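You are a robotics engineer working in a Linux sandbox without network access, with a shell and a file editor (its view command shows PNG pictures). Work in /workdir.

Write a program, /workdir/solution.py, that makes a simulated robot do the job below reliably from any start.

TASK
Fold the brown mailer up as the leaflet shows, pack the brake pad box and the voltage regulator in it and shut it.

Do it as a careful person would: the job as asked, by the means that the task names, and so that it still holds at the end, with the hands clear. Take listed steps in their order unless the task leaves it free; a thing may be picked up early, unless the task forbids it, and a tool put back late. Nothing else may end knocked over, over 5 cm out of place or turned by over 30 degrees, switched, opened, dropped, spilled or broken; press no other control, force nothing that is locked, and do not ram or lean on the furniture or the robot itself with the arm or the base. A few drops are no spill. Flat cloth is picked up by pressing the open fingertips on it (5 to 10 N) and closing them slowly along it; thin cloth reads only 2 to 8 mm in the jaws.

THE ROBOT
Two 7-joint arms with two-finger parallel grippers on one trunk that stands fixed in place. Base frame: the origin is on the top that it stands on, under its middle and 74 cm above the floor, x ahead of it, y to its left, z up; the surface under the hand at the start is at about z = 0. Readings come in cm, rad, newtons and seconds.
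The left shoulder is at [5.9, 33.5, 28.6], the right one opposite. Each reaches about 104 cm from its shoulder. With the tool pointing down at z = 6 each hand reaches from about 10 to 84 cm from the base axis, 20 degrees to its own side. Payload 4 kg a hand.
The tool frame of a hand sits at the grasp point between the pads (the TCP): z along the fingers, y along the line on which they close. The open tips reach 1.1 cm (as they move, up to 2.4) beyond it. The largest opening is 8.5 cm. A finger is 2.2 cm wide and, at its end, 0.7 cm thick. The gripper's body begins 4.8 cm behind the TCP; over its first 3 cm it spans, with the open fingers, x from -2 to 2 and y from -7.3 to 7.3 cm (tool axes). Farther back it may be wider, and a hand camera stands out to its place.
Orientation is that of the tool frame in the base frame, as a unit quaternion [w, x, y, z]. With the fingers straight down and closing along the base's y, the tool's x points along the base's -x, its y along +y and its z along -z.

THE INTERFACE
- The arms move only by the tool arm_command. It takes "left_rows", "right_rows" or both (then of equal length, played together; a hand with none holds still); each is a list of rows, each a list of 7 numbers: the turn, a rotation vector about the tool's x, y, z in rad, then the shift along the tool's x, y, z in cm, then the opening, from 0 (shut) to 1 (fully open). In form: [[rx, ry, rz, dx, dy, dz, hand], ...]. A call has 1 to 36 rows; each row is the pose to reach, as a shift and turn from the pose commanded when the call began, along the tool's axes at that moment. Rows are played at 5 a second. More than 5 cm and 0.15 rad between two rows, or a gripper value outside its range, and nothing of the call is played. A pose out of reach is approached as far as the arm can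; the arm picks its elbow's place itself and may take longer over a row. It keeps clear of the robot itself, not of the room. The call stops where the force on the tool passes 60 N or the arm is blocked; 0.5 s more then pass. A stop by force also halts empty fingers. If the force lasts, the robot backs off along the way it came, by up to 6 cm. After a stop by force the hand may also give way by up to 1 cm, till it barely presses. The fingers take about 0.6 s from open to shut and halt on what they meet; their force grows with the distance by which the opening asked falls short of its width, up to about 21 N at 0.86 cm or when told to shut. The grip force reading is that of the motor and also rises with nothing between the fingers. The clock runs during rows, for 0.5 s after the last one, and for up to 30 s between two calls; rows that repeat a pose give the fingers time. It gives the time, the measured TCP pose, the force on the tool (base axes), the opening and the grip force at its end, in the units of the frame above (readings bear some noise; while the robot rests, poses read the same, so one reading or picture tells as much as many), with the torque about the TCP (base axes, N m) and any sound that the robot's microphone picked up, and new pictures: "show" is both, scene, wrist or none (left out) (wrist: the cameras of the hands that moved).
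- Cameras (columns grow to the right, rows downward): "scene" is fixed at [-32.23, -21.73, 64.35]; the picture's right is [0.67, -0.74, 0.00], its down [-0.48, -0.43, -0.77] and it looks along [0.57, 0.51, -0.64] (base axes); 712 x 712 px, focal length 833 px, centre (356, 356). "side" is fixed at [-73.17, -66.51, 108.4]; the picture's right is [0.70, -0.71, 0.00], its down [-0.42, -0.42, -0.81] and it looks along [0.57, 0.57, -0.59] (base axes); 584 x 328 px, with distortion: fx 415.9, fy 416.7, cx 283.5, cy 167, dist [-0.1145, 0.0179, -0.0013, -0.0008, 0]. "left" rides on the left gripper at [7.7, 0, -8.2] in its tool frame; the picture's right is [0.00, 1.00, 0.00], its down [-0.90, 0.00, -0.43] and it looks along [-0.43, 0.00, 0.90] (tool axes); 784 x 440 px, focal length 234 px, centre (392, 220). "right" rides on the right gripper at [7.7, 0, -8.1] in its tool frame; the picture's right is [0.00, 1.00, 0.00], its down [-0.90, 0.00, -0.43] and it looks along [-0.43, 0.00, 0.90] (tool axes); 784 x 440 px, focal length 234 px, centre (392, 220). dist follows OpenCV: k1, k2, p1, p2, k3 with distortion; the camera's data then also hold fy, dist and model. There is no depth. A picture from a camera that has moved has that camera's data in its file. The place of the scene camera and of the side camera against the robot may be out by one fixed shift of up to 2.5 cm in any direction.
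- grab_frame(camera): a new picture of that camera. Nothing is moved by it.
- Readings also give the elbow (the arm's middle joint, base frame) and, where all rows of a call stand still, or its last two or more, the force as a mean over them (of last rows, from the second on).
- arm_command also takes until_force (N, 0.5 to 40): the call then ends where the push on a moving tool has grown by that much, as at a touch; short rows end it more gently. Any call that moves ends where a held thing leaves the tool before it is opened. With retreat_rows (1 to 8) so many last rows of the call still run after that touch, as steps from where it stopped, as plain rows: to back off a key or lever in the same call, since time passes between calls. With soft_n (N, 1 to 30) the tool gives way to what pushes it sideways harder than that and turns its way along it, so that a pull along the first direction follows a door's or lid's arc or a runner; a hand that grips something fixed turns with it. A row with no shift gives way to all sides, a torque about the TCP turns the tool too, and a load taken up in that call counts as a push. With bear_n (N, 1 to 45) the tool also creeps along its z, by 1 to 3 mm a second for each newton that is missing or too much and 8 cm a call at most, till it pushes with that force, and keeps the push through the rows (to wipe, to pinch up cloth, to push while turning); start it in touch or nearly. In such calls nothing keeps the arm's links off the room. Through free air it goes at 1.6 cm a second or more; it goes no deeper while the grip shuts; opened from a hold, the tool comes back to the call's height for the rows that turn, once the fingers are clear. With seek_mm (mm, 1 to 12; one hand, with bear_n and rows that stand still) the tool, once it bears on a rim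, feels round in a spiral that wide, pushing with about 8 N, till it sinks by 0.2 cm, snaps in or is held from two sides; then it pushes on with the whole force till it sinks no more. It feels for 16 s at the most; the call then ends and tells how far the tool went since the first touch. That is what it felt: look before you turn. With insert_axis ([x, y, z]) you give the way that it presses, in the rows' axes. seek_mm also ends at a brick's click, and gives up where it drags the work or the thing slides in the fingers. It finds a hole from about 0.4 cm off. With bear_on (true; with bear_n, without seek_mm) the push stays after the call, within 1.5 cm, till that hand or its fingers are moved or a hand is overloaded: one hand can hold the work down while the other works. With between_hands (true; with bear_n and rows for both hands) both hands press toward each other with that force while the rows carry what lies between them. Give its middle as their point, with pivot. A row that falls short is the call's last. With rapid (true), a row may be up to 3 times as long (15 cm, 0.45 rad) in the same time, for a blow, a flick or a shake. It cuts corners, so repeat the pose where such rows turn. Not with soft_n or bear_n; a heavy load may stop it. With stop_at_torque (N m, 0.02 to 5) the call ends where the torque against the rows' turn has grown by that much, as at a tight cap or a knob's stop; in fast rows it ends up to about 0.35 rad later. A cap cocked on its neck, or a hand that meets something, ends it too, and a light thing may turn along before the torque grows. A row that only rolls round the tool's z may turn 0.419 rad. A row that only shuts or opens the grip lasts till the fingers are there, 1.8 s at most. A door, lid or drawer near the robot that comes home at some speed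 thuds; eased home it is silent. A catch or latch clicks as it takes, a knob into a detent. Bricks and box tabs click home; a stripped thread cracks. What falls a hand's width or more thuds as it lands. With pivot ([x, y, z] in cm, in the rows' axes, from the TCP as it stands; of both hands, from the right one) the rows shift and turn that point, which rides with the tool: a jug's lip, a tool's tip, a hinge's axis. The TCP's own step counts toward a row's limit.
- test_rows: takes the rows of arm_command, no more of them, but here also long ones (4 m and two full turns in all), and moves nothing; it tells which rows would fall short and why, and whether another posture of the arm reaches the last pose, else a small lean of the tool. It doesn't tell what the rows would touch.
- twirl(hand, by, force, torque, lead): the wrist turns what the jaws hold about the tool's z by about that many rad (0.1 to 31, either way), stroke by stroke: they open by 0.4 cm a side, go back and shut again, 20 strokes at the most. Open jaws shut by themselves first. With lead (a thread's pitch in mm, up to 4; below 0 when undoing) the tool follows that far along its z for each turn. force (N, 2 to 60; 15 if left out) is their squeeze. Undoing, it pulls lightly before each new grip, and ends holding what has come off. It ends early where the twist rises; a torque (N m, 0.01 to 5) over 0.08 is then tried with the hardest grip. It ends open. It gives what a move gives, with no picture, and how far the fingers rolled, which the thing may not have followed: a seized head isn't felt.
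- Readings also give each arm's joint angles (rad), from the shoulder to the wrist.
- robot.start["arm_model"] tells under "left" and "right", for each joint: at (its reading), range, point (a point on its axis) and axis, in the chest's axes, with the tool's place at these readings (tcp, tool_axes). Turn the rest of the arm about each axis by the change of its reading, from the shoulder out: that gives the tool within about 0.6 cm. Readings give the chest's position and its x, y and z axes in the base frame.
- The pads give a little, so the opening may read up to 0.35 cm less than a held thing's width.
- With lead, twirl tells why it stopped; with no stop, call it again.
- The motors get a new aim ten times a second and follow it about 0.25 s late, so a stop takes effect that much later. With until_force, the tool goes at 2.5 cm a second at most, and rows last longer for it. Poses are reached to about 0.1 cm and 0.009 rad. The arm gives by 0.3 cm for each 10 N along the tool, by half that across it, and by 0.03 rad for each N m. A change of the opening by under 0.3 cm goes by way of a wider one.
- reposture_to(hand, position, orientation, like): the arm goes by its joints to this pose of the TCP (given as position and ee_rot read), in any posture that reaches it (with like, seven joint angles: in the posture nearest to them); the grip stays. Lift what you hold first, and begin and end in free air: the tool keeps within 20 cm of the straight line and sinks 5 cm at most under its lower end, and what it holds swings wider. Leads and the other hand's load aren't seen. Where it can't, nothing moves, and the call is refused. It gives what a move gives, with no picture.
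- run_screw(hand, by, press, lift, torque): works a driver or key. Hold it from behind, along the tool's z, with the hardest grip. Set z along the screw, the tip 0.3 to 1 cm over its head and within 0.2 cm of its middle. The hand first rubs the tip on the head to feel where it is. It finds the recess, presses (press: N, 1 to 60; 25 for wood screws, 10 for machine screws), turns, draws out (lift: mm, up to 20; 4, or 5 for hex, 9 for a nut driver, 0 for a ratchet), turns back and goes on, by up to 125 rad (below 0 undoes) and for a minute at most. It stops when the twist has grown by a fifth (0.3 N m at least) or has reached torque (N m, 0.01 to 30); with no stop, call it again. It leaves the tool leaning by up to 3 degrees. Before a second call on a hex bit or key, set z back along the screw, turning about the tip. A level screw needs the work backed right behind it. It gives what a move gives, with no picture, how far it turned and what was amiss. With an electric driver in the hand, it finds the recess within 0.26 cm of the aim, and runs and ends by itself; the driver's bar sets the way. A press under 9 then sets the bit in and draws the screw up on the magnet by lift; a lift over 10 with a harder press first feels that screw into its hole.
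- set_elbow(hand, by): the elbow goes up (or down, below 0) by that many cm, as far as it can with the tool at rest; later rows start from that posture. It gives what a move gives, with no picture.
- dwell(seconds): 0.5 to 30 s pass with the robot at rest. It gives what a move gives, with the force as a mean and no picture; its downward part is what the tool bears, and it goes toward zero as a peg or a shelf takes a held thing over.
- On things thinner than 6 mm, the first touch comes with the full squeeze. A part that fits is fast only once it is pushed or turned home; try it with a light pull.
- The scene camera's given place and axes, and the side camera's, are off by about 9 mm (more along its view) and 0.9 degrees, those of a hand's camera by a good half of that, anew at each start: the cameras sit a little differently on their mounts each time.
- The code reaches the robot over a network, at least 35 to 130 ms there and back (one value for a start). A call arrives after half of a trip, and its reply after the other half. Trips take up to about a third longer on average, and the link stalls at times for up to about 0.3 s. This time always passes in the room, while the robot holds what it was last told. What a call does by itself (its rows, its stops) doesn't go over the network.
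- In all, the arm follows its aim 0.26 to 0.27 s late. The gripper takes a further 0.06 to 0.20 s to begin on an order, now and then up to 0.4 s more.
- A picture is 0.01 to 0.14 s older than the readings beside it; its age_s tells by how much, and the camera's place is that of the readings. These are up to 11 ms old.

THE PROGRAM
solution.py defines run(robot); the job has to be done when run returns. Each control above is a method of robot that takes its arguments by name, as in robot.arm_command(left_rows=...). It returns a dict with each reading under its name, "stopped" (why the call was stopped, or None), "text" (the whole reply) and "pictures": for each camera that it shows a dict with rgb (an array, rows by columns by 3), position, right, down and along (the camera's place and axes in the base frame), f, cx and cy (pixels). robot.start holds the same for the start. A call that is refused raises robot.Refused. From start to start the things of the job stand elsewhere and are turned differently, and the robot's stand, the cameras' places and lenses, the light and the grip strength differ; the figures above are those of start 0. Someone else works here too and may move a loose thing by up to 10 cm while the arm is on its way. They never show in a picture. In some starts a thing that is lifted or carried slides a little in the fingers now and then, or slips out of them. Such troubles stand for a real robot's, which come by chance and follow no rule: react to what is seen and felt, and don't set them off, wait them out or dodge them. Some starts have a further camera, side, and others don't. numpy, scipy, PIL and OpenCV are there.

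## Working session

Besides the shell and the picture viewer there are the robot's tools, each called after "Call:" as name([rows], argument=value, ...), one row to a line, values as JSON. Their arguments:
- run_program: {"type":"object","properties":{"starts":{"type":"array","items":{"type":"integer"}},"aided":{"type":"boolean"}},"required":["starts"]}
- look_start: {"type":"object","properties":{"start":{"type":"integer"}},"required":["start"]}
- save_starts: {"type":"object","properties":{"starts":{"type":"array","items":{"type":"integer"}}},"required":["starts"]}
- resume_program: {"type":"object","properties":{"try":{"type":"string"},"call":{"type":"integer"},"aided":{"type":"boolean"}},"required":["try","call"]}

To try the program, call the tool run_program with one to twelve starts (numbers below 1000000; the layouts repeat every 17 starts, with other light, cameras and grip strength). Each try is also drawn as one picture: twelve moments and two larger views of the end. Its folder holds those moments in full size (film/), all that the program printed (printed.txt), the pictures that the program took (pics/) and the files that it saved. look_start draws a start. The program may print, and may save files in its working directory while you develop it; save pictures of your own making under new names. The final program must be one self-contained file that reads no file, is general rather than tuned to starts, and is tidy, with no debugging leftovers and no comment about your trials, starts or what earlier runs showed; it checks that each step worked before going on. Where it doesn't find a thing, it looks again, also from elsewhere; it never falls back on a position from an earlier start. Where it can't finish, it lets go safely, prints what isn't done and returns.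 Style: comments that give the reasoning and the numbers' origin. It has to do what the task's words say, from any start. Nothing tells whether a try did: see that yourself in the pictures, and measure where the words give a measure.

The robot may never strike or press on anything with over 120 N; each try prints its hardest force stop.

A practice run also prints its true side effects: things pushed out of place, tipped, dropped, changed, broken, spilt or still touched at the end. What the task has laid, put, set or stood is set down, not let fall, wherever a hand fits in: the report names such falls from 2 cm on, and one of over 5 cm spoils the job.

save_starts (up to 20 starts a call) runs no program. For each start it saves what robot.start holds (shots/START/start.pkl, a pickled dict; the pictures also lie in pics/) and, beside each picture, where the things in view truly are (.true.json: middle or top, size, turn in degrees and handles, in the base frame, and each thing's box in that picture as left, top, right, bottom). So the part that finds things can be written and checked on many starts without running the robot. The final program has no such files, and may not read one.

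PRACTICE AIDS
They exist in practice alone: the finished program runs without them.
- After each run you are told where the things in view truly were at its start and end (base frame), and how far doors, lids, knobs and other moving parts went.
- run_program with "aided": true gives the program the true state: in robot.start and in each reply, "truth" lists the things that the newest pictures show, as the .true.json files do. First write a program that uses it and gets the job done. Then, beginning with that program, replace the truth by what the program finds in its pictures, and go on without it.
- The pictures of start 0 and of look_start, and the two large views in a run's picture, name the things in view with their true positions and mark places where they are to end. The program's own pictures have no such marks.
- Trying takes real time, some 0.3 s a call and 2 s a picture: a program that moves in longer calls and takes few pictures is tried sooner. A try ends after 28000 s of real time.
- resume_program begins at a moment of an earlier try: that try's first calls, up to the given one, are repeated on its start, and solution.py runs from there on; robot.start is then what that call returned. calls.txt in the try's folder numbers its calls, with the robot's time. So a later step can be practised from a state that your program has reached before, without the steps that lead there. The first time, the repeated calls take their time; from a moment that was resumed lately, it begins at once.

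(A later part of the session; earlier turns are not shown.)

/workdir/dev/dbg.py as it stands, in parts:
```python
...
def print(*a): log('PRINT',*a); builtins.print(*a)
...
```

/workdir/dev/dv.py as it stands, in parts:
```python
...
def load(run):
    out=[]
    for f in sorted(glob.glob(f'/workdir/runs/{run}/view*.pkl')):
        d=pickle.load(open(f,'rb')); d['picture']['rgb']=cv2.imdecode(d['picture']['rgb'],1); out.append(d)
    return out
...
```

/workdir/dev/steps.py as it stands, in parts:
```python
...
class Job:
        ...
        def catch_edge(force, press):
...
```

Call:
run_program(starts=[28,25,15,18,13,17], aided=true)

```text
start 28: the program ran to its end; ended at 959 s after 370 calls; force stops 0; side effects: none; picture: runs/052_start28/film.png
truly, at the start (base frame, cm): brown mailer middle [14.3, 16.2, 0.2], turned -65.0 degrees; brake pad box middle [34.1, -12.3, 0.9], turned 97.0 degrees; brown mailer inside top [14.7, 16.4, 0.3], turned -65.0 degrees; voltage regulator middle [26.4, 38.2, 0.9], turned 170.0 degrees; mailer leaflet middle [51.4, 20.3, 13.3], turned -84.0 degrees; brown mailer right lid wing middle [33.4, 14.0, 0.2], turned to 0.0 degrees (shut 90.0, open 0.0); brown mailer right back ear middle [26.2, 9.9, 0.2], turned to 0.0 degrees (shut 90.0, open 0.0); brown mailer right inner wall middle [22.2, -0.9, 0.2], turned to -0.0 degrees (shut 90.0, open 0.0); brown mailer right wall top middle [20.8, 2.1, 0.2], turned to -0.0 degrees (shut 90.0, open 0.0); brown mailer right outer wall middle [19.3, 5.3, 0.2], turned to -0.0 degrees (shut 90.0, open 0.0); brown mailer lid middle [29.3, 23.1, 0.2], turned to -0.0 degrees (shut 90.0, open 0.0); red plug middle [23.2, -11.4, 0.7], turned -90.0 degrees; brown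 mailer back wall middle [21.9, 19.7, 0.2], turned to -0.0 degrees (shut 90.0, open 0.0); brown mailer tuck flap middle [36.3, 26.3, 0.2], turned to -0.0 degrees (shut 90.0, open 0.0); red plug middle [23.2, -16.6, 0.7], turned -90.0 degrees; brown mailer right front ear middle [11.4, 3.0, 0.2], turned to -0.0 degrees (shut 90.0, open 0.0)
truly, at the end (base frame, cm): brown mailer middle [15.5, 43.1, 0.2], turned -82.0 degrees; brake pad box middle [15.7, 46.9, 1.2], turned -173.0 degrees; brown mailer inside top [15.9, 43.2, 0.3], turned -82.0 degrees; voltage regulator middle [40.9, -10.6, 0.9], turned 180.0 degrees; brown mailer tuck flap middle [20.5, 43.8, 19.2], turned to -2.3 degrees (shut 90.0, open 0.0); brown mailer lid middle [20.5, 43.8, 11.4], turned to -0.7 degrees (shut 90.0, open 0.0); brown mailer left lid wing middle [19.2, 53.7, 11.4], turned to -0.3 degrees (shut 90.0, open 0.0); brown mailer right lid wing middle [21.3, 33.8, 11.4], turned to 13.4 degrees (shut 90.0, open 0.0); brown mailer back wall middle [20.6, 43.8, 3.3], turned to 91.2 degrees (shut 90.0, open 0.0); red plug middle [23.2, -11.4, 0.7], turned -90.0 degrees; red plug middle [23.2, -16.6, 0.7], turned -90.0 degrees; brown mailer left wall top middle [14.4, 51.5, 6.4], turned to 93.3 degrees (shut 90.0, open 0.0); brown mailer left back ear middle [17.2, 51.9, 3.1], turned to 89.5 degrees (shut 90.0, open 0.0); blue plug middle [23.2, -19.9, 0.7], turned -90.0 degrees; brown mailer right wall top middle [16.7, 34.7, 6.5], turned to 87.4 degrees (shut 90.0, open 0.0); brown mailer right back ear middle [19.5, 35.0, 3.1], turned to 89.5 degrees (shut 90.0, open 0.0)
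truly, parts that move: brown mailer right lid wing turns from 90 (shut) to 0 (open) degrees: 0 at the start, -1.4 to 31.7 on the way, 13.4 at the end; brown mailer right back ear turns from 90 (shut) to 0 (open) degrees: 0 at the start, -62.3 to 172 on the way, 89.5 at the end; brown mailer right inner wall turns from 90 (shut) to 0 (open) degrees: -0 at the start, -0 to 102.6 on the way, 91.9 at the end; brown mailer right wall top turns from 90 (shut) to 0 (open) degrees: -0 at the start, -0 to 93.4 on the way, 87.4 at the end; brown mailer right outer wall turns from 90 (shut) to 0 (open) degrees: -0 at the start, -0 to 90.7 on the way, 89.6 at the end; brown mailer lid turns from 90 (shut) to 0 (open) degrees: -0 at the start, -46.5 to 9.3 on the way, -0.7 at the end; brown mailer back wall turns from 90 (shut) to 0 (open) degrees: -0 at the start, -0.1 to 159.5 on the way, 91.2 at the end; brown mailer tuck flap turns from 90 (shut) to 0 (open) degrees: -0 at the start, -27.6 to 75.6 on the way, -2.3 at the end
Trying to pack the voltage regulator: the right arm does not reach its pose
Trying to pack the voltage regulator: the right arm does not reach its pose
Trying to pack the voltage regulator: the right arm does not reach its pose
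Not done: pack the voltage regulator; shut the lid

start 25: the program ran to its end; ended at 1032 s after 386 calls; force stops 0; side effects: none; picture: runs/052_start25/film.png
truly, at the start (base frame, cm): brown mailer middle [9.8, 16.9, 0.2], turned -64.0 degrees; brake pad box middle [31.9, -1.0, 0.9], turned 85.0 degrees; brown mailer inside top [10.1, 17.1, 0.3], turned -64.0 degrees; voltage regulator middle [30.6, 38.1, 0.9], turned -52.0 degrees; mailer leaflet middle [51.5, 20.9, 13.3], turned -81.0 degrees; brown mailer right lid wing middle [28.9, 15.2, 0.2], turned to 0.0 degrees (shut 90.0, open 0.0); brown mailer right back ear middle [21.8, 10.9, 0.2], turned to 0.0 degrees (shut 90.0, open 0.0); brown mailer right inner wall middle [18.1, 0.0, 0.2], turned to -0.0 degrees (shut 90.0, open 0.0); brown mailer right wall top middle [16.6, 3.0, 0.2], turned to -0.0 degrees (shut 90.0, open 0.0); red plug middle [23.2, -11.4, 0.7], turned -90.0 degrees; brown mailer right outer wall middle [15.1, 6.2, 0.2], turned to -0.0 degrees (shut 90.0, open 0.0); brown mailer lid middle [24.5, 24.2, 0.2], turned to -0.0 degrees (shut 90.0, open 0.0); brown mailer tuck flap middle [31.5, 27.7, 0.2], turned to -0.0 degrees (shut 90.0, open 0.0); brown mailer back wall middle [17.2, 20.6, 0.2], turned to -0.0 degrees (shut 90.0, open 0.0); red plug middle [23.2, -16.6, 0.7], turned -90.0 degrees; brown mailer left lid wing middle [20.0, 33.2, 0.2], turned to 0.0 degrees (shut 90.0, open 0.0)
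truly, at the end (base frame, cm): brown mailer middle [28.3, 17.8, 0.2], turned -91.0 degrees; brake pad box middle [28.4, 21.8, 1.2], turned 180.0 degrees; brown mailer inside top [28.7, 17.8, 0.3], turned -91.0 degrees; voltage regulator middle [29.0, 14.7, 1.2], turned 0.0 degrees; red plug middle [23.2, -11.4, 0.7], turned -90.0 degrees; red plug middle [23.2, -16.6, 0.7], turned -90.0 degrees; brown mailer right wall top middle [28.2, 9.3, 6.5], turned to 87.7 degrees (shut 90.0, open 0.0); blue plug middle [23.2, -19.9, 0.7], turned -90.0 degrees; brown mailer right outer wall middle [28.2, 9.0, 3.3], turned to 89.6 degrees (shut 90.0, open 0.0); brown mailer left wall top middle [28.3, 26.3, 6.4], turned to 93.8 degrees (shut 90.0, open 0.0); brown mailer right back ear middle [31.0, 9.3, 3.1], turned to 89.5 degrees (shut 90.0, open 0.0); brown mailer right inner wall middle [28.2, 9.7, 3.4], turned to 91.7 degrees (shut 90.0, open 0.0); brown mailer right lid wing middle [28.3, 10.6, 4.0], turned to 101.2 degrees (shut 90.0, open 0.0); brown mailer right front ear middle [25.0, 9.3, 3.4], turned to 89.5 degrees (shut 90.0, open 0.0); blue plug middle [23.2, -25.1, 0.7], turned -90.0 degrees; brown mailer left back ear middle [31.2, 26.3, 3.1], turned to 89.5 degrees (shut 90.0, open 0.0)
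truly, parts that move: brown mailer right lid wing turns from 90 (shut) to 0 (open) degrees: 0 at the start, 0 to 172 on the way, 101.2 at the end; brown mailer right back ear turns from 90 (shut) to 0 (open) degrees: 0 at the start, -50.3 to 172 on the way, 89.5 at the end; brown mailer right inner wall turns from 90 (shut) to 0 (open) degrees: -0 at the start, -0 to 108.3 on the way, 91.7 at the end; brown mailer right wall top turns from 90 (shut) to 0 (open) degrees: -0 at the start, -0 to 94.1 on the way, 87.7 at the end; brown mailer right outer wall turns from 90 (shut) to 0 (open) degrees: -0 at the start, -0 to 90.7 on the way, 89.6 at the end; brown mailer lid turns from 90 (shut) to 0 (open) degrees: -0 at the start, -41.9 to 91.5 on the way, 91.4 at the end; brown mailer tuck flap turns from 90 (shut) to 0 (open) degrees: -0 at the start, -28.2 to 110.7 on the way, 88 at the end; brown mailer back wall turns from 90 (shut) to 0 (open) degrees: -0 at the start, -0.1 to 155.9 on the way, 91.2 at the end
The mailer is folded, packed and shut.

start 15: the program ran to its end; ended at 1000 s after 387 calls; force stops 0; side effects: none; picture: runs/052_start15/film.png
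truly, at the start (base frame, cm): brown mailer middle [10.2, 15.8, 0.2], turned -82.0 degrees; brake pad box middle [23.7, -4.9, 0.9], turned -17.0 degrees; brown mailer inside top [10.6, 15.9, 0.3], turned -82.0 degrees; voltage regulator middle [20.6, 40.4, 0.9], turned -83.0 degrees; mailer leaflet middle [48.5, 14.5, 13.3], turned -92.0 degrees; brown mailer right lid wing middle [27.8, 8.2, 0.2], turned to 0.0 degrees (shut 90.0, open 0.0); brown mailer tuck flap middle [34.1, 19.2, 0.2], turned to -0.0 degrees (shut 90.0, open 0.0); brown mailer lid middle [26.5, 18.1, 0.2], turned to -0.0 degrees (shut 90.0, open 0.0); brown mailer right back ear middle [19.7, 6.3, 0.2], turned to 0.0 degrees (shut 90.0, open 0.0); red plug middle [23.2, -11.4, 0.7], turned -90.0 degrees; brown mailer back wall middle [18.4, 17.0, 0.2], turned to -0.0 degrees (shut 90.0, open 0.0); red plug middle [23.2, -16.6, 0.7], turned -90.0 degrees; brown mailer right wall top middle [12.3, 0.5, 0.2], turned to -0.0 degrees (shut 90.0, open 0.0); brown mailer left lid wing middle [25.0, 28.0, 0.2], turned to 0.0 degrees (shut 90.0, open 0.0); brown mailer right outer wall middle [11.8, 3.9, 0.2], turned to -0.0 degrees (shut 90.0, open 0.0); brown mailer right inner wall middle [12.8, -2.9, 0.2], turned to -0.0 degrees (shut 90.0, open 0.0)
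truly, at the end (base frame, cm): brown mailer middle [28.3, 17.9, 0.2], turned -91.0 degrees; brake pad box middle [29.0, 21.9, 1.2], turned -2.0 degrees; brown mailer inside top [28.7, 17.9, 0.3], turned -91.0 degrees; voltage regulator middle [28.4, 14.6, 1.2], turned 179.0 degrees; red plug middle [23.2, -11.4, 0.7], turned -90.0 degrees; red plug middle [23.2, -16.6, 0.7], turned -90.0 degrees; brown mailer right wall top middle [28.1, 9.4, 6.5], turned to 86.5 degrees (shut 90.0, open 0.0); blue plug middle [23.2, -19.9, 0.7], turned -90.0 degrees; brown mailer left wall top middle [28.5, 26.4, 6.4], turned to 93.7 degrees (shut 90.0, open 0.0); brown mailer right outer wall middle [28.1, 9.1, 3.3], turned to 89.6 degrees (shut 90.0, open 0.0); brown mailer right back ear middle [30.9, 9.3, 3.1], turned to 89.5 degrees (shut 90.0, open 0.0); brown mailer right inner wall middle [28.1, 9.8, 3.4], turned to 92.8 degrees (shut 90.0, open 0.0); brown mailer right lid wing middle [28.3, 10.4, 3.9], turned to 94.3 degrees (shut 90.0, open 0.0); blue plug middle [23.2, -25.1, 0.7], turned -90.0 degrees; brown mailer right front ear middle [25.0, 9.5, 3.3], turned to 89.4 degrees (shut 90.0, open 0.0); brown mailer left outer wall middle [28.5, 26.8, 3.3], turned to 89.6 degrees (shut 90.0, open 0.0)
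truly, parts that move: brown mailer right lid wing turns from 90 (shut) to 0 (open) degrees: 0 at the start, 0 to 172 on the way, 94.3 at the end; brown mailer tuck flap turns from 90 (shut) to 0 (open) degrees: -0 at the start, -28.8 to 112.3 on the way, 88.1 at the end; brown mailer lid turns from 90 (shut) to 0 (open) degrees: -0 at the start, -46.7 to 91.5 on the way, 91.4 at the end; brown mailer right back ear turns from 90 (shut) to 0 (open) degrees: 0 at the start, -60.5 to 172 on the way, 89.5 at the end; brown mailer back wall turns from 90 (shut) to 0 (open) degrees: -0 at the start, -0.1 to 158.8 on the way, 91.2 at the end; brown mailer right wall top turns from 90 (shut) to 0 (open) degrees: -0 at the start, -0 to 95.6 on the way, 86.5 at the end; brown mailer left lid wing turns from 90 (shut) to 0 (open) degrees: 0 at the start, -0.6 to 172 on the way, 101.3 at the end; brown mailer right outer wall turns from 90 (shut) to 0 (open) degrees: -0 at the start, -0 to 90.6 on the way, 89.6 at the end
The mailer is folded, packed and shut.

start 18: the program ran to its end; ended at 1163 s after 465 calls; force stops 0; side effects: none; picture: runs/052_start18/film.png
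truly, at the start (base frame, cm): brown mailer middle [14.2, 12.8, 0.2], turned -79.0 degrees; brake pad box middle [28.9, -4.5, 0.9], turned -26.0 degrees; brown mailer inside top [14.6, 12.8, 0.3], turned -79.0 degrees; voltage regulator middle [32.1, 38.9, 0.9], turned 150.0 degrees; brown mailer right lid wing middle [32.3, 6.0, 0.2], turned to 0.0 degrees (shut 90.0, open 0.0); mailer leaflet middle [51.7, 19.7, 13.3], turned -90.0 degrees; brown mailer right back ear middle [24.3, 3.7, 0.2], turned to 0.0 degrees (shut 90.0, open 0.0); brown mailer tuck flap middle [38.0, 17.3, 0.2], turned to -0.0 degrees (shut 90.0, open 0.0); brown mailer lid middle [30.4, 15.8, 0.2], turned to -0.0 degrees (shut 90.0, open 0.0); brown mailer back wall middle [22.4, 14.3, 0.2], turned to -0.0 degrees (shut 90.0, open 0.0); red plug middle [23.2, -11.4, 0.7], turned -90.0 degrees; brown mailer right outer wall middle [16.5, 1.0, 0.2], turned to -0.0 degrees (shut 90.0, open 0.0); brown mailer right wall top middle [17.1, -2.4, 0.2], turned to -0.0 degrees (shut 90.0, open 0.0); brown mailer right inner wall middle [17.8, -5.8, 0.2], turned to -0.0 degrees (shut 90.0, open 0.0); brown mailer left lid wing middle [28.5, 25.7, 0.2], turned to 0.0 degrees (shut 90.0, open 0.0); red plug middle [23.2, -16.6, 0.7], turned -90.0 degrees
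truly, at the end (base frame, cm): brown mailer middle [28.9, 17.8, 0.2], turned -89.0 degrees; brake pad box middle [29.3, 21.9, 1.2], turned 180.0 degrees; brown mailer inside top [29.3, 17.8, 0.3], turned -89.0 degrees; voltage regulator middle [30.1, 14.6, 1.2], turned 1.0 degrees; red plug middle [23.2, -11.4, 0.7], turned -90.0 degrees; red plug middle [23.2, -16.6, 0.7], turned -90.0 degrees; brown mailer right wall top middle [29.1, 9.3, 6.5], turned to 88.4 degrees (shut 90.0, open 0.0); blue plug middle [23.2, -19.9, 0.7], turned -90.0 degrees; brown mailer right outer wall middle [29.1, 9.0, 3.3], turned to 89.6 degrees (shut 90.0, open 0.0); brown mailer left wall top middle [28.7, 26.3, 6.4], turned to 93.8 degrees (shut 90.0, open 0.0); brown mailer right back ear middle [32.0, 9.4, 3.1], turned to 89.5 degrees (shut 90.0, open 0.0); brown mailer right inner wall middle [29.1, 9.7, 3.4], turned to 90.9 degrees (shut 90.0, open 0.0); brown mailer right lid wing middle [29.2, 10.6, 4.0], turned to 101.4 degrees (shut 90.0, open 0.0); brown mailer right front ear middle [26.0, 9.2, 3.4], turned to 89.4 degrees (shut 90.0, open 0.0); blue plug middle [23.2, -25.1, 0.7], turned -90.0 degrees; brown mailer left back ear middle [31.6, 26.4, 3.1], turned to 89.5 degrees (shut 90.0, open 0.0)
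truly, parts that move: brown mailer right lid wing turns from 90 (shut) to 0 (open) degrees: 0 at the start, -0.5 to 172 on the way, 101.4 at the end; brown mailer right back ear turns from 90 (shut) to 0 (open) degrees: 0 at the start, -58.9 to 172 on the way, 89.5 at the end; brown mailer tuck flap turns from 90 (shut) to 0 (open) degrees: -0 at the start, -28.6 to 110.9 on the way, 88 at the end; brown mailer lid turns from 90 (shut) to 0 (open) degrees: -0 at the start, -45.5 to 91.5 on the way, 91.4 at the end; brown mailer back wall turns from 90 (shut) to 0 (open) degrees: -0 at the start, -0.1 to 158.3 on the way, 91.2 at the end; brown mailer right outer wall turns from 90 (shut) to 0 (open) degrees: -0 at the start, -0 to 90.7 on the way, 89.6 at the end; brown mailer right wall top turns from 90 (shut) to 0 (open) degrees: -0 at the start, -0 to 94.4 on the way, 88.4 at the end; brown mailer right inner wall turns from 90 (shut) to 0 (open) degrees: -0 at the start, -0 to 106.6 on the way, 90.9 at the end
Trying to pack the brake pad box: the brake pad box could not be gripped
The mailer is folded, packed and shut.

start 13: the program ran to its end; ended at 953 s after 362 calls; force stops 0; side effects: none; picture: runs/052_start13/film.png
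truly, at the start (base frame, cm): brown mailer middle [8.6, 17.5, 0.2], turned -80.0 degrees; brake pad box middle [34.3, -3.4, 0.9], turned -90.0 degrees; brown mailer inside top [9.0, 17.6, 0.3], turned -80.0 degrees; voltage regulator middle [26.8, 35.6, 0.9], turned -18.0 degrees; mailer leaflet middle [52.9, 17.0, 13.3], turned -95.0 degrees; brown mailer tuck flap middle [32.5, 21.7, 0.2], turned to -0.0 degrees (shut 90.0, open 0.0); brown mailer right lid wing middle [26.5, 10.5, 0.2], turned to 0.0 degrees (shut 90.0, open 0.0); brown mailer lid middle [24.8, 20.4, 0.2], turned to -0.0 degrees (shut 90.0, open 0.0); brown mailer right back ear middle [18.5, 8.3, 0.2], turned to 0.0 degrees (shut 90.0, open 0.0); red plug middle [23.2, -11.4, 0.7], turned -90.0 degrees; brown mailer back wall middle [16.8, 19.0, 0.2], turned to -0.0 degrees (shut 90.0, open 0.0); brown mailer left lid wing middle [23.1, 30.2, 0.2], turned to 0.0 degrees (shut 90.0, open 0.0); red plug middle [23.2, -16.6, 0.7], turned -90.0 degrees; brown mailer right wall top middle [11.3, 2.3, 0.2], turned to -0.0 degrees (shut 90.0, open 0.0); brown mailer right outer wall middle [10.7, 5.7, 0.2], turned to -0.0 degrees (shut 90.0, open 0.0); brown mailer right inner wall middle [11.9, -1.1, 0.2], turned to -0.0 degrees (shut 90.0, open 0.0)
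truly, at the end (base frame, cm): brown mailer middle [28.3, 17.9, 0.2], turned -91.0 degrees; brake pad box middle [29.0, 21.8, 1.2], turned 0.0 degrees; brown mailer inside top [28.7, 17.9, 0.3], turned -91.0 degrees; voltage regulator middle [29.2, 14.6, 1.2], turned -1.0 degrees; red plug middle [23.2, -11.4, 0.7], turned -90.0 degrees; red plug middle [23.2, -16.6, 0.7], turned -90.0 degrees; brown mailer right wall top middle [28.2, 9.4, 6.5], turned to 86.9 degrees (shut 90.0, open 0.0); blue plug middle [23.2, -19.9, 0.7], turned -90.0 degrees; brown mailer left wall top middle [28.5, 26.5, 6.4], turned to 92.4 degrees (shut 90.0, open 0.0); brown mailer right outer wall middle [28.2, 9.1, 3.3], turned to 89.6 degrees (shut 90.0, open 0.0); brown mailer right inner wall middle [28.2, 9.8, 3.4], turned to 92.4 degrees (shut 90.0, open 0.0); brown mailer right lid wing middle [28.3, 10.7, 4.0], turned to 100.9 degrees (shut 90.0, open 0.0); brown mailer right front ear middle [25.0, 9.5, 3.4], turned to 89.5 degrees (shut 90.0, open 0.0); blue plug middle [23.2, -25.1, 0.7], turned -90.0 degrees; brown mailer left outer wall middle [28.5, 26.8, 3.3], turned to 89.6 degrees (shut 90.0, open 0.0); brown mailer left back ear middle [31.3, 26.4, 3.1], turned to 89.5 degrees (shut 90.0, open 0.0)
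truly, parts that move: brown mailer tuck flap turns from 90 (shut) to 0 (open) degrees: -0 at the start, -28.2 to 113.3 on the way, 88 at the end; brown mailer right lid wing turns from 90 (shut) to 0 (open) degrees: 0 at the start, 0 to 172 on the way, 100.9 at the end; brown mailer lid turns from 90 (shut) to 0 (open) degrees: -0 at the start, -43.6 to 91.5 on the way, 91.4 at the end; brown mailer right back ear turns from 90 (shut) to 0 (open) degrees: 0 at the start, -56.6 to 172 on the way, 89.4 at the end; brown mailer back wall turns from 90 (shut) to 0 (open) degrees: -0 at the start, -0.1 to 157.7 on the way, 91.2 at the end; brown mailer left lid wing turns from 90 (shut) to 0 (open) degrees: 0 at the start, -0.4 to 172 on the way, 93.2 at the end; brown mailer right wall top turns from 90 (shut) to 0 (open) degrees: -0 at the start, -0 to 92.8 on the way, 86.9 at the end; brown mailer right outer wall turns from 90 (shut) to 0 (open) degrees: -0 at the start, -0 to 90.7 on the way, 89.6 at the end
The mailer is folded, packed and shut.

start 17: the program ran to its end; ended at 1166 s after 429 calls; force stops 0; side effects: none; picture: runs/052_start17/film.png
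truly, at the start (base frame, cm): brown mailer middle [7.5, 16.0, 0.2], turned -75.0 degrees; brake pad box middle [31.9, 4.4, 0.9], turned 8.0 degrees; brown mailer inside top [7.9, 16.1, 0.3], turned -75.0 degrees; voltage regulator middle [26.4, 46.7, 0.9], turned -15.0 degrees; mailer leaflet middle [49.9, 19.5, 13.3], turned -88.0 degrees; brown mailer right lid wing middle [26.0, 10.5, 0.2], turned to 0.0 degrees (shut 90.0, open 0.0); brown mailer tuck flap middle [30.9, 22.2, 0.2], turned to -0.0 degrees (shut 90.0, open 0.0); red plug middle [23.2, -6.4, 0.7], turned -90.0 degrees; brown mailer right back ear middle [18.1, 7.7, 0.2], turned to 0.0 degrees (shut 90.0, open 0.0); brown mailer lid middle [23.4, 20.2, 0.2], turned to -0.0 degrees (shut 90.0, open 0.0); red plug middle [23.2, -11.6, 0.7], turned -90.0 degrees; brown mailer back wall middle [15.6, 18.1, 0.2], turned to -0.0 degrees (shut 90.0, open 0.0); blue plug middle [23.2, -14.9, 0.7], turned -90.0 degrees; brown mailer right wall top middle [11.5, 1.0, 0.2], turned to -0.0 degrees (shut 90.0, open 0.0); brown mailer right inner wall middle [12.3, -2.2, 0.2], turned to -0.0 degrees (shut 90.0, open 0.0); brown mailer right outer wall middle [10.6, 4.4, 0.2], turned to -0.0 degrees (shut 90.0, open 0.0)
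truly, at the end (base frame, cm): brown mailer middle [28.9, 18.0, 0.2], turned -91.0 degrees; brake pad box middle [29.2, 21.9, 1.2], turned 178.0 degrees; brown mailer inside top [29.3, 18.0, 0.3], turned -91.0 degrees; voltage regulator middle [29.9, 14.4, 1.2], turned -1.0 degrees; red plug middle [23.2, -11.6, 0.7], turned -90.0 degrees; red plug middle [23.2, -6.4, 0.7], turned -89.0 degrees; blue plug middle [23.2, -14.9, 0.7], turned -90.0 degrees; brown mailer right wall top middle [28.7, 9.4, 6.5], turned to 86.7 degrees (shut 90.0, open 0.0); blue plug middle [23.2, -20.1, 0.7], turned -90.0 degrees; brown mailer left wall top middle [29.1, 26.5, 6.4], turned to 93.6 degrees (shut 90.0, open 0.0); brown mailer right outer wall middle [28.6, 9.1, 3.3], turned to 89.6 degrees (shut 90.0, open 0.0); brown mailer right inner wall middle [28.7, 9.8, 3.4], turned to 92.7 degrees (shut 90.0, open 0.0); brown mailer right lid wing middle [28.8, 10.7, 4.0], turned to 101.3 degrees (shut 90.0, open 0.0); brown mailer right front ear middle [25.5, 9.5, 3.3], turned to 89.4 degrees (shut 90.0, open 0.0); brown mailer left outer wall middle [29.1, 26.8, 3.3], turned to 89.6 degrees (shut 90.0, open 0.0); brown mailer left back ear middle [31.9, 26.4, 3.1], turned to 89.5 degrees (shut 90.0, open 0.0)
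truly, parts that move: brown mailer right lid wing turns from 90 (shut) to 0 (open) degrees: 0 at the start, 0 to 172 on the way, 101.3 at the end; brown mailer tuck flap turns from 90 (shut) to 0 (open) degrees: -0 at the start, -28.6 to 111.3 on the way, 88 at the end; brown mailer right back ear turns from 90 (shut) to 0 (open) degrees: 0 at the start, -66 to 172 on the way, 89.5 at the end; brown mailer lid turns from 90 (shut) to 0 (open) degrees: -0 at the start, -47.1 to 91.5 on the way, 91.4 at the end; brown mailer back wall turns from 90 (shut) to 0 (open) degrees: -0 at the start, -0.1 to 160.5 on the way, 91.2 at the end; brown mailer right wall top turns from 90 (shut) to 0 (open) degrees: -0 at the start, -0 to 94 on the way, 86.7 at the end; brown mailer right inner wall turns from 90 (shut) to 0 (open) degrees: -0 at the start, -0 to 105.6 on the way, 92.7 at the end; brown mailer right outer wall turns from 90 (shut) to 0 (open) degrees: -0 at the start, -0 to 90.7 on the way, 89.6 at the end
Trying to fold up the front wall: the front wall has slipped off the finger
Trying to shut the lid: stopped in row 6 (right hand): the arm was blocked; the commanded pose is now the measured one
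Trying to shut the lid: stopped in row 6 (right hand): the arm was blocked; the commanded pose is now the measured one
The mailer is folded, packed and shut.
```

```bash
cd /workdir/dev; ./L | cut -c1-170 | grep -v "^END"; grep -c "catch_edge.*touch" ../runs/052*/log.txt
```

```text
== 052_start13
 steps 0 19 29 41 105 140 150 162 185 197 224 262 283 301 | worst looks [(0.16, '307'), (0.19, '191'), (0.22, '170')] [(0.55, '86'), (0.73, '145'), (0.73, '240')]
PRINT The mailer is folded, packed and shut.
== 052_start15
 steps 0 19 29 41 120 155 165 176 199 210 237 275 296 326 | worst looks [(0.27, '387'), (0.29, '341'), (0.41, '359')] [(0.55, '101'), (0.7, '171'), (0.71, '254')]
PRINT The mailer is folded, packed and shut.
== 052_start17
 steps 0 19 29 41 105 172 183 194 217 229 256 293 314 332 | worst looks [(0.19, '273'), (0.29, '383'), (0.3, '401')] [(0.59, '86'), (0.67, '273'), (0.71, '211')]
PRINT Trying to fold up the front wall: the front wall has slipped off the finger
 335 travel:318 R [39.9 2.8 21.2] err[-0.07 0.19 2.05] w5.49 STOP in row 6 (right hand): the arm was blocked; the commanded pose is now the measured the right forearm lea
PRINT Trying to shut the lid: stopped in row 6 (right hand): the arm was blocked; the commanded pose is now the measured one
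 353 travel:318 R [40.9 2.9 20.7] err[-0.07 -0 2 ] w5.46 STOP in row 6 (right hand): the arm was blocked; the commanded pose is now the measured the right forearm leant o
PRINT Trying to shut the lid: stopped in row 6 (right hand): the arm was blocked; the commanded pose is now the measured one
PRINT The mailer is folded, packed and shut.
== 052_start18
 steps 0 19 29 41 120 154 189 200 223 235 262 299 385 403 | worst looks [(0.27, '437'), (0.28, '217'), (0.32, '378')] [(0.65, '101'), (0.66, '195'), (0.66, '278')]
PRINT Trying to pack the brake pad box: the brake pad box could not be gripped
PRINT The mailer is folded, packed and shut.
== 052_start25
 steps 0 19 40 52 117 152 162 174 196 208 235 272 293 311 | worst looks [(0.13, '67'), (0.14, '191'), (0.25, '98')] [(0.56, '98'), (0.7, '168'), (0.74, '67')]
PRINT The mailer is folded, packed and shut.
== 052_start28
 steps 0 19 33 45 125 159 169 181 204 215 241 279 300 | worst looks [(0.19, '105'), (0.19, '358'), (2.52, '315')] [(0.45, '358'), (0.47, '334'), (0.6, '105')]
 317 pack:1005 R [21.1 25.9 11.9] err[1.77 -2.47 0.17] rot0.03 w4.41 right hand out of reach, approached as far as the arm can: row 4 (row 4: joint 6 at its end (1 is at 
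PRINT Trying to pack the voltage regulator: the right arm does not reach its pose
 342 pack:1002 R [21.8 28 12.8] err[4.89 -9.47 0.06] rot0.08 F[1 -2 -1] w4.40 right hand out of reach, approached as far as the arm can: row 22 (row 22: joint 4, 6 at its
PRINT Trying to pack the voltage regulator: the right arm does not reach its pose
 366 pack:1002 R [22 28.4 12.8] err[5.390e+00 -1.089e+01 -1.000e-02] rot0.09 w4.39 right hand out of reach, approached as far as the arm can: row 23 (row 23: joint 4, 6 a
PRINT Trying to pack the voltage regulator: the right arm does not reach its pose
PRINT Not done: pack the voltage regulator; shut the lid
../runs/052_start13/log.txt:8
../runs/052_start15/log.txt:8
../runs/052_start17/log.txt:8
../runs/052_start18/log.txt:8
../runs/052_start25/log.txt:8
../runs/052_start28/log.txt:8
```

```bash
cd /workdir/dev && ./L s28 294:336 | cut -c1-210; echo; ./L s18 299:325 | cut -c1-170;  ./L s18 364:378 | cut -c1-170
```

```text
== 052_start28
 294 SEAT -0.12 true 0.16
 295 pack:1005 R [28.5 20.5 11.8] w4.80 | brake [28.8 21.2 10.1] 179.0
 296 pack:1006 R [28.6 20.5 3.8] w4.80 | brake [28.8 21.2 2.1] 179.0
 297 pack:1010 R [28.6 17.5 12.3] w6.03 | brake [28.9 21.6 1.2] 179.0
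 298 pack:1013 R [30.4 21.5 14.8] w8.50
 299 ITEM 28.8 21.6 179 ERR [-0.05 -0.02] 0.0
STEP 300 pack the voltage regulator 762.8 1669
 303 ITEM 41.2 -10.5 180 ERR [0.05 0. ] 0.0
 307 ITEM 41.6 -10.8 1 ERR [-0.42 0.26] 1.0
 308 pick:957 R [41.6 -10.8 9.8] w6.24
 309 pick:958 R [41.6 -10.8 2.8] w6.24
 310 pick:960 R [41.6 -10.8 2.8] w4.41
 311 SEAT -0.50 true 0.54
 312 pack:1002 R [28.4 15.3 12.7] w4.41 | box 19.2 30.8 -10 L=-12 brake [20.6 34.4 1.2] 170.0 volta [28.9 14.6 10.9] -1.0 maile [51.9 18.5 13.3] -83.0
 315 LOOK q[0.05, 0.86] 19.3 30.9 -10 ERR 0.11 0.13 15.09
 316 SEAT -0.62 true 0.50
 317 pack:1005 R [21.1 25.9 11.9] err[1.77 -2.47 0.17] rot0.03 w4.41 right hand out of reach, approached as far as the arm can: row 4 (row 4: joint 6 at its end (1 is at the shoulder); short by 3.0 cm and 0.035
PRINT Trying to pack the voltage regulator: the right arm does not reach its pose
 318 set_down:970 R [41.5 -10.8 3.7] err[-0.12 0 -0.26] w4.41 | box 16.8 39.9 0 L=-1 rW=12 volta [ 41. -10.8 1.8] -179.0
 319 set_down:971 R [41.5 -10.8 2.8] err[-0.1 0 0.96] w4.41 touch | volta [ 41. -10.8 0.9] -179.0
 320 let_go:1069 R [41.5 -10.7 5.9] w6.38
 324 travel:318 R [22 16 20] w8.50 | box 16.8 39.9 -0
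 327 park:291 R [32.9 -9.9 24 ] w8.50 | box 16.8 39.9 0
 334 LOOK q[0.06, 0.47] 16.6 40.0 0 ERR -0.17 0.12 0.30 L-17 rW-12
ROOM right pick:951 -16.28

== 052_start18
STEP 299 pack the brake pad box 762.3 1673
 300 lift:274 L [28.5 22.8 3.7] err[-0.03 -0.08 -1.08] w0.00 | box 28.5 17.6 -1
 305 ITEM 34.4 -19.4 180 ERR [0.17 0.02] 0.0
 306 pick:957 R [34.4 -19.2 9.7] err[0.08 0.2 -0.1 ] w6.61
 307 pick:958 R [34.4 -19.4 3.5] err[0.03 -0.05 0.7 ] w6.61 touch | brake [ 37.3 -25.3 0.9] 0.0
 308 let_go:1069 R [34.3 -19.4 6.5] w8.50
 312 ITEM 37.4 -25.1 182 ERR [0.08 0.17] 2.0
 316 ITEM 37.4 -25.2 181 ERR [0.08 0.05] 1.0
 317 pick:957 R [37.4 -25.3 9.8] w6.63
 318 pick:958 R [37.3 -25.3 8 ] err[-0.05 -0.03 5.2 ] w6.63 touch
 319 let_go:1069 R [37.4 -25.2 11 ] w8.50
 323 ITEM 37.4 -25.2 181 ERR [0.08 0.05] 1.0
 324 pick:957 R [37.4 -25.3 9.9] w6.67
 325 pick:958 R [37.2 -25.2 5.4] err[-0.12 0.01 2.65] w6.67 touch
== 052_start18
 364 pick:957 R [37.6 -25.4 9.8] w6.66
 365 pick:958 R [37.5 -25.2 3.9] err[0.02 0.04 1.11] w6.66 touch
 366 let_go:1069 R [37.6 -25.3 6.9] w8.50
 370 ITEM 37.5 -25.2 181 ERR [0.2 0.05] 1.0
 371 pick:957 R [37.6 -25.3 9.7] w6.65
 372 pick:958 R [37.5 -25.3 3.1] err[0.03 -0.01 0.29] w6.65 touch
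 373 pick:960 R [37.5 -25.3 3.2] w4.80
 374 SEAT -0.38 true 0.31
 375 pack:1002 R [29.1 20.4 12.8] w4.80 | box 28.8 17.7 2 brake [29.4 21.2 10.7] 179.0
 378 LOOK q[0.74] 29.1 17.9 2 ERR 0.32 0.20 1.70
```

```bash
cd /workdir/dev && ./L s17 120:137 | cut -c1-170; grep -E "^ +(335|353) " ../runs/052_start17/log.txt; ./L s17 366:374; grep SURVEY ../runs/052_start17/log.txt
```

```text
== 052_start17
 121 catch_edge:1115 R [14.8 15.5 2.9] w0.01
 122 catch_edge:1116 R [14.7 15.6 2.4] err[-0.01 0.02 0.54] w0.01 touch
 123 catch_edge:1118 R [15.7 15.6 2.4] err[-1.12 0.05 0.06] w0.01 touch
 124 catch_edge:1121 R [15.7 15.5 2.4] err[-0.31 0.02 0.06] F[-5 0 2] w0.01
 125 catch_edge:1121 R [15.8 15.5 2.4] err[-0.59 0.01 0.06] F[-10 -1 3] w0.01 | box 28.4 17.5 -1
 126 lift:1130 R [16 15.4 3.9] err[-0.51 -0.07 -0.25] F[-8 1 -2] w0.01 | box 28.5 17.5 -0 F=14
 127 lift:1134 R [14.9 15.5 2.7] w0.01 | box 28.5 17.5 -1 F=1
 128 raise_flap:1149 R [15 15.7 2.5] w0.01
 129 raise_flap:1150 R [16.5 15.6 4.7] err[-0.85 -0.06 -0.06] F[-12 -1 1] w0.01 | box 28.6 17.5 -0 F=21
 130 front_wall:1227 R [23.6 15.6 8.1] err[0.39 0.14 1.05] F[2 -3 15] w0.01 | box 28.6 17.5 0 F=108
PRINT Trying to fold up the front wall: the front wall has slipped off the finger
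 131 let_go:1069 R [21.2 15.7 13.9] err[-0.06 0.16 0.14] w0.01 | F=56
 133 let_go:1069 L [30.8 25 7 ] err[-0.09 -0.01 -1.34] w8.50 | box 28.5 17.5 -0
  335 travel:318 R [39.9 2.8 21.2] err[-0.07 0.19 2.05] w5.49 STOP in row 6 (right hand): the arm was blocked; the commanded pose is now the measured the right forearm leant on something, up to 25 N stops so far: 1 |  maile [50.3 18.4 13.3] -87.0
  353 travel:318 R [40.9 2.9 20.7] err[-0.07 -0 2 ] w5.46 STOP in row 6 (right hand): the arm was blocked; the commanded pose is now the measured the right forearm leant on something, up to 21 N stops so far: 2 | 
== 052_start17
 366 park:291 L [33.9 48.2 23.9] err[-0.06 0.21 -0.14] w8.47 stops so far: 2
 367 LOOK q[0.78] 28.8 17.9 -1 L=-23 T=3 ERR 0.08 0.12 -0.14
 368 park:291 R [32.9 -9.9 23.9] w5.48 stops so far: 2
 370 travel:318 R [40.9 2.8 18.6] w5.48 the right forearm leant on something, up to 10 N stops so far: 2
 373 LOOK q[0.79] 28.7 17.9 -1 B=85 L=-23 T=8 ERR 0.03 0.13 -0.25 T+4
 374 approach:1038 R [40.9 2.8 18.6] w5.48 stops so far: 2
  SURVEY 0.78 (7.5 16.1 15) [0.05, 0.07, -0.03] leaflet (40.5 18.5 2) work (28.3 17.5 0) ['(31.5 4.5 188)>(34.2 -19.6 0)', '(26.0 46.0 345)>(34.2 -11.6 0)']
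```

```bash
cd /workdir/dev && grep -l "leant" ../runs/04[4-9]*/log.txt ../runs/05*/log.txt; grep -h leant ../runs/052_start17/log.txt | cut -c1-30; python3 - <<'EOF'
import json,glob
for s in range(17):
    T={}
    for f in glob.glob(f'/workdir/shots/{s}/pics/*.true.json'):
        d=json.load(open(f)); d=d if isinstance(d,list) else d.get('things',d)
        for t in d: 
            if 'brown' not in t['name'] or t['name']=='brown mailer': T[t['name']+str(round(t['centre'][1]))]=t
    pl=[t['centre'] for t in T.values() if 'plug' in t['name']]
    print(s,'plug',max(pl,key=lambda c:c[1])[:2] if pl else '','; '.join(f"{t['name'].replace('mailer leaflet','LF').replace('brown mailer','M')} {t['centre'][0]:.0f},{t['centre'][1]:.0f},{t['yaw']:.0f}"+(f" {t.get('size')}" if s in(0,2) else '') for k,t in sorted(T.items()) if not any(w in k for w in('plug','lead','brake','volt'))))
EOF
for s in 13 15 18 25 28; do awk '/STEP.*front wall/{f=1} /STEP.*ear/{f=0} f' ../runs/052_start$s/log.txt | grep -E "lift:11|raise_flap|front_wall:1227" | sed -E 's/ +/ /g; s/^ [0-9]+ [a-z_]+:[0-9]+ R \[[^]]*\]//; s/err\[[^]]*\]//; s/w0.0[0-9]//; s/box [-0-9.]+ [-0-9.]+ [-0-9]+//' | tr '\n' ';' | sed -E 's/ +/ /g'; echo; done
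```

```text
../runs/045_start4/log.txt
../runs/046_start5/log.txt
../runs/046_start6/log.txt
../runs/050_start15/log.txt
../runs/050_start25/log.txt
../runs/052_start13/log.txt
../runs/052_start15/log.txt
../runs/052_start17/log.txt
../runs/052_start18/log.txt
../runs/052_start25/log.txt
  335 travel:318 R [39.9 2.8 2
  353 travel:318 R [40.9 2.9 2
  355 park:291 R [33.1 -10.1 2
  370 travel:318 R [40.9 2.8 1
0 plug [23.2, -6.4] M 8,16,-75 [17.6, 10.3, 0.3]; LF 50,20,-88 [42.0, 19.3, 26.5]
1 plug [23.2, -11.4] M 14,13,-79; LF 52,20,-90
2 plug [23.2, 18.6] M 16,54,-85 [17.6, 10.3, 0.3]; wiring chart 42,-22,-90 [42.0, 19.3, 26.5]
3 plug [23.2, -11.4] M 14,16,-109; LF 54,8,-87
4 plug [23.2, -6.4] M 10,17,-92; LF 51,15,-85
5 plug [23.2, -11.4] M 6,18,-87; LF 51,18,-86
6 plug [23.2, -11.4] M 13,16,-85; LF 51,18,-87
7 plug [23.2, -11.4] M 9,15,-91; LF 50,22,-89
8 plug [23.2, -11.4] M 10,17,-64; LF 52,21,-81
9 plug [23.2, -11.4] M 13,15,-90; LF 50,16,-87
10 plug [23.2, -11.4] M 12,16,-73; LF 50,18,-82
11 plug [23.2, -11.4] M 14,16,-65; LF 51,20,-84
12 plug [23.2, -11.4] M 12,17,-113; LF 50,13,-86
13 plug [23.2, -11.4] M 9,18,-80; LF 53,17,-95
14 plug [23.2, -11.4] M 6,16,-98; LF 50,19,-86
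15 plug [23.2, -11.4] M 10,16,-82; LF 48,14,-92
16 plug [23.2, -11.4] M 8,16,-76; LF 48,22,-87
 F[-10 -0 -1] | F=12; | F=7; | ; F[-8 -1 -0] | F=27; F[-3 1 1] | F=108;
 F[-8 -1 -1] | F=13; | F=6; | ; F[-8 -0 -0] | F=27; F[-3 0 1] | F=106;
 F[-10 0 -2] | F=14; | F=7; | ; F[-11 -3 1] | F=30; F[-3 1 0] | F=110;
 F[-9 -2 -1] | F=13; | F=6; | ; F[-12 -2 2] | F=26; F[-3 0 0] | F=108;
 F[-8 0 -1] | F=13; | F=5; | ; F[-8 1 0] | F=25; F[-2 1 1] | F=106;
```

```bash
cd /workdir/dev && grep -H leant ../runs/052_start{13,15,18,25}/log.txt ../runs/046*/log.txt | sed -E 's/ +/ /g; s/..\/runs\///; s/\/log.txt//' | cut -c1-170; grep -h "wiring chart" ../runs/*/*.txt ../runs/*/*.json 2>/dev/null | grep -o "wiring chart middle [^;]*" | sort | uniq -c; python3 - <<'EOF'
import pickle,glob
seen={}
for f in sorted(glob.glob('/workdir/runs/0[45]*/survey*.pkl')):
    d=pickle.load(open(f,'rb')); s=int(f.split('start')[1].split('/')[0])%17
    seen[s]='; '.join(f"{k} {t['centre']} {t.get('yaw')} {t.get('size') if s in (0,2) else ''}" for k,t in d['things'].items() if not any(w in k for w in('plug','lead','brake','volt','mailer')))
for s in sorted(seen): print(s,seen[s])
EOF
```

```text
052_start13: 324 double_over:1239 R [31.5 5.6 12.7] w0.00 the right forearm leant on something, up to 11 N | box 27.6 18.1 -1 tilt 1 L=-12 T=3 rW=55 brake [28.3 21.9 1.3]
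052_start15: 349 double_over:1239 R [31.5 5.8 12.7] F[0 -3 -1] w0.00 the right forearm leant on something, up to 10 N | box 27.6 18.2 -2 L=-13 rW=56 volta [27.8 14.9 1.2]
052_start18: 427 double_over:1239 R [32.8 5.6 12.7] w0.00 the right forearm leant on something, up to 16 N | box 28.2 18.1 -0 L=-13 rW=52 brake [28.7 22.1 1.2] 179.0 volt
052_start25: 348 double_over:1239 R [31.6 5.6 12.6] w0.01 the right forearm leant on something, up to 9 N | box 27.6 18.0 -2 L=-12 T=4 rW=55 brake [28. 22. 1.2] 179.0 vol
046_start5: 342 double_over:1209 R [31.6 6 12.6] F[1 -2 1] w0.00 the right forearm leant on something, up to 12 N | box 27.2 18.5 -1 tilt 1 L=-12 rW=54 brake [27.4 14.8 1
046_start6: 357 double_over:1209 R [31.8 6 12.7] F[0 -3 -0] w0.00 the right forearm leant on something, up to 12 N | box 27.3 18.4 -0 tilt 1 L=-13 T=5 rW=54 brake [27.6 1
0 
1 
2 wiring chart [42.4, -22.0, 13.3] -90.0 [42.0, 19.3, 26.5]
3 
4 
5 
6 
7 
8 
9 
10 
11 
12 
13 
14 
15 
16 
```

```bash
cd /workdir/dev && ls ../runs/052_start17/film | head -30; ls ../shots/0/pics ../shots/2/pics; python3 - <<'EOF'
import cv2,glob,numpy as np
ims=[cv2.imread(f) for s in (0,1,2,3,4,5,6,7,8,9,10,11,12,13,14,15,16) for f in glob.glob(f'/workdir/shots/{s}/pics/*side.png')]
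print([f for s in range(17) for f in glob.glob(f'/workdir/shots/{s}/pics/*side.png')])
EOF
```

```text
00_0s.png
01_94s.png
02_163s.png
03_230s.png
04_330s.png
05_472s.png
06_620s.png
07_741s.png
08_847s.png
09_936s.png
10_1065s.png
11_1166s.png
../shots/0/pics:
000_left.json
000_left.png
000_left.true.json
000_right.json
000_right.png
000_right.true.json
000_scene.json
000_scene.png
000_scene.true.json
000_side.json
000_side.png
000_side.true.json

../shots/2/pics:
000_left.json
000_left.png
000_left.true.json
000_right.json
000_right.png
000_right.true.json
000_scene.json
000_scene.png
000_scene.true.json
000_side.json
000_side.png
000_side.true.json
['/workdir/shots/0/pics/000_side.png', '/workdir/shots/1/pics/000_side.png', '/workdir/shots/2/pics/000_side.png', '/workdir/shots/3/pics/000_side.png', '/workdir/shots/4/pics/000_side.png', '/workdir/shots/5/pics/000_side.png', '/workdir/shots/6/pics/000_side.png', '/workdir/shots/7/pics/000_side.png', '/workdir/shots/8/pics/000_side.png', '/workdir/shots/9/pics/000_side.png', '/workdir/shots/10/pics/000_side.png', '/workdir/shots/11/pics/000_side.png', '/workdir/shots/12/pics/000_side.png', '/workdir/shots/13/pics/000_side.png', '/workdir/shots/14/pics/000_side.png', '/workdir/shots/15/pics/000_side.png', '/workdir/shots/16/pics/000_side.png']
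```

```bash
cd /workdir/dev && python3 - <<'EOF'
import cv2,glob,numpy as np
ims=[cv2.resize(cv2.imread(f'/workdir/shots/{s}/pics/000_side.png')[20:240,130:480],None,fx=2,fy=2,interpolation=cv2.INTER_CUBIC) for s in (0,13,2,4)]
cv2.imwrite('/tmp/v.png',np.vstack([np.hstack(ims[:2]),np.hstack(ims[2:])]))
EOF
./L s13 321:328 | cut -c1-200; grep -n -E "^ *(32[3-6])\b" ../runs/052_start13/calls.txt | cut -c1-300
```

```text
== 052_start13
 321 wings:1314 L [36.1 24.6 20.2] w2.97
 322 pinch:1064 L [36.1 24.6 20.2] w0.26 | box 28.2 17.9 -1 tilt 1
 323 wings:1317 R [36 0 20.3] w3.04 | box 28.2 17.9 -0 tilt 1
 324 double_over:1239 R [31.5 5.6 12.7] w0.00 the right forearm leant on something, up to 11 N | box 27.6 18.1 -1 tilt 1 L=-12 T=3 rW=55 brake [28.3 21.9 1.3] 0.0 volta [28.5 14.9 1.3] -1.0
 325 double_over:1240 R [34.2 11.3 12.2] w0.82 | box 28.2 17.9 -1 L=-9 T=-0 rW=172 brake [28.9 21.7 1.2] 0.0 volta [29.1 14.7 1.3] -1.0
 326 double_over:1242 R [32 5.5 12.6] w6.02 | box 28.3 17.9 -0 rW=101
 328 close_lid:1323 L [24.6 24.8 12.8] F[-2 1 3] w0.32 | box 28.2 17.9 -0 B=91 L=31 T=90
323:323 828.1 s arm_command
324:324 833.7 s arm_command
325:325 846.2 s arm_command
326:326 851.8 s arm_command
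```

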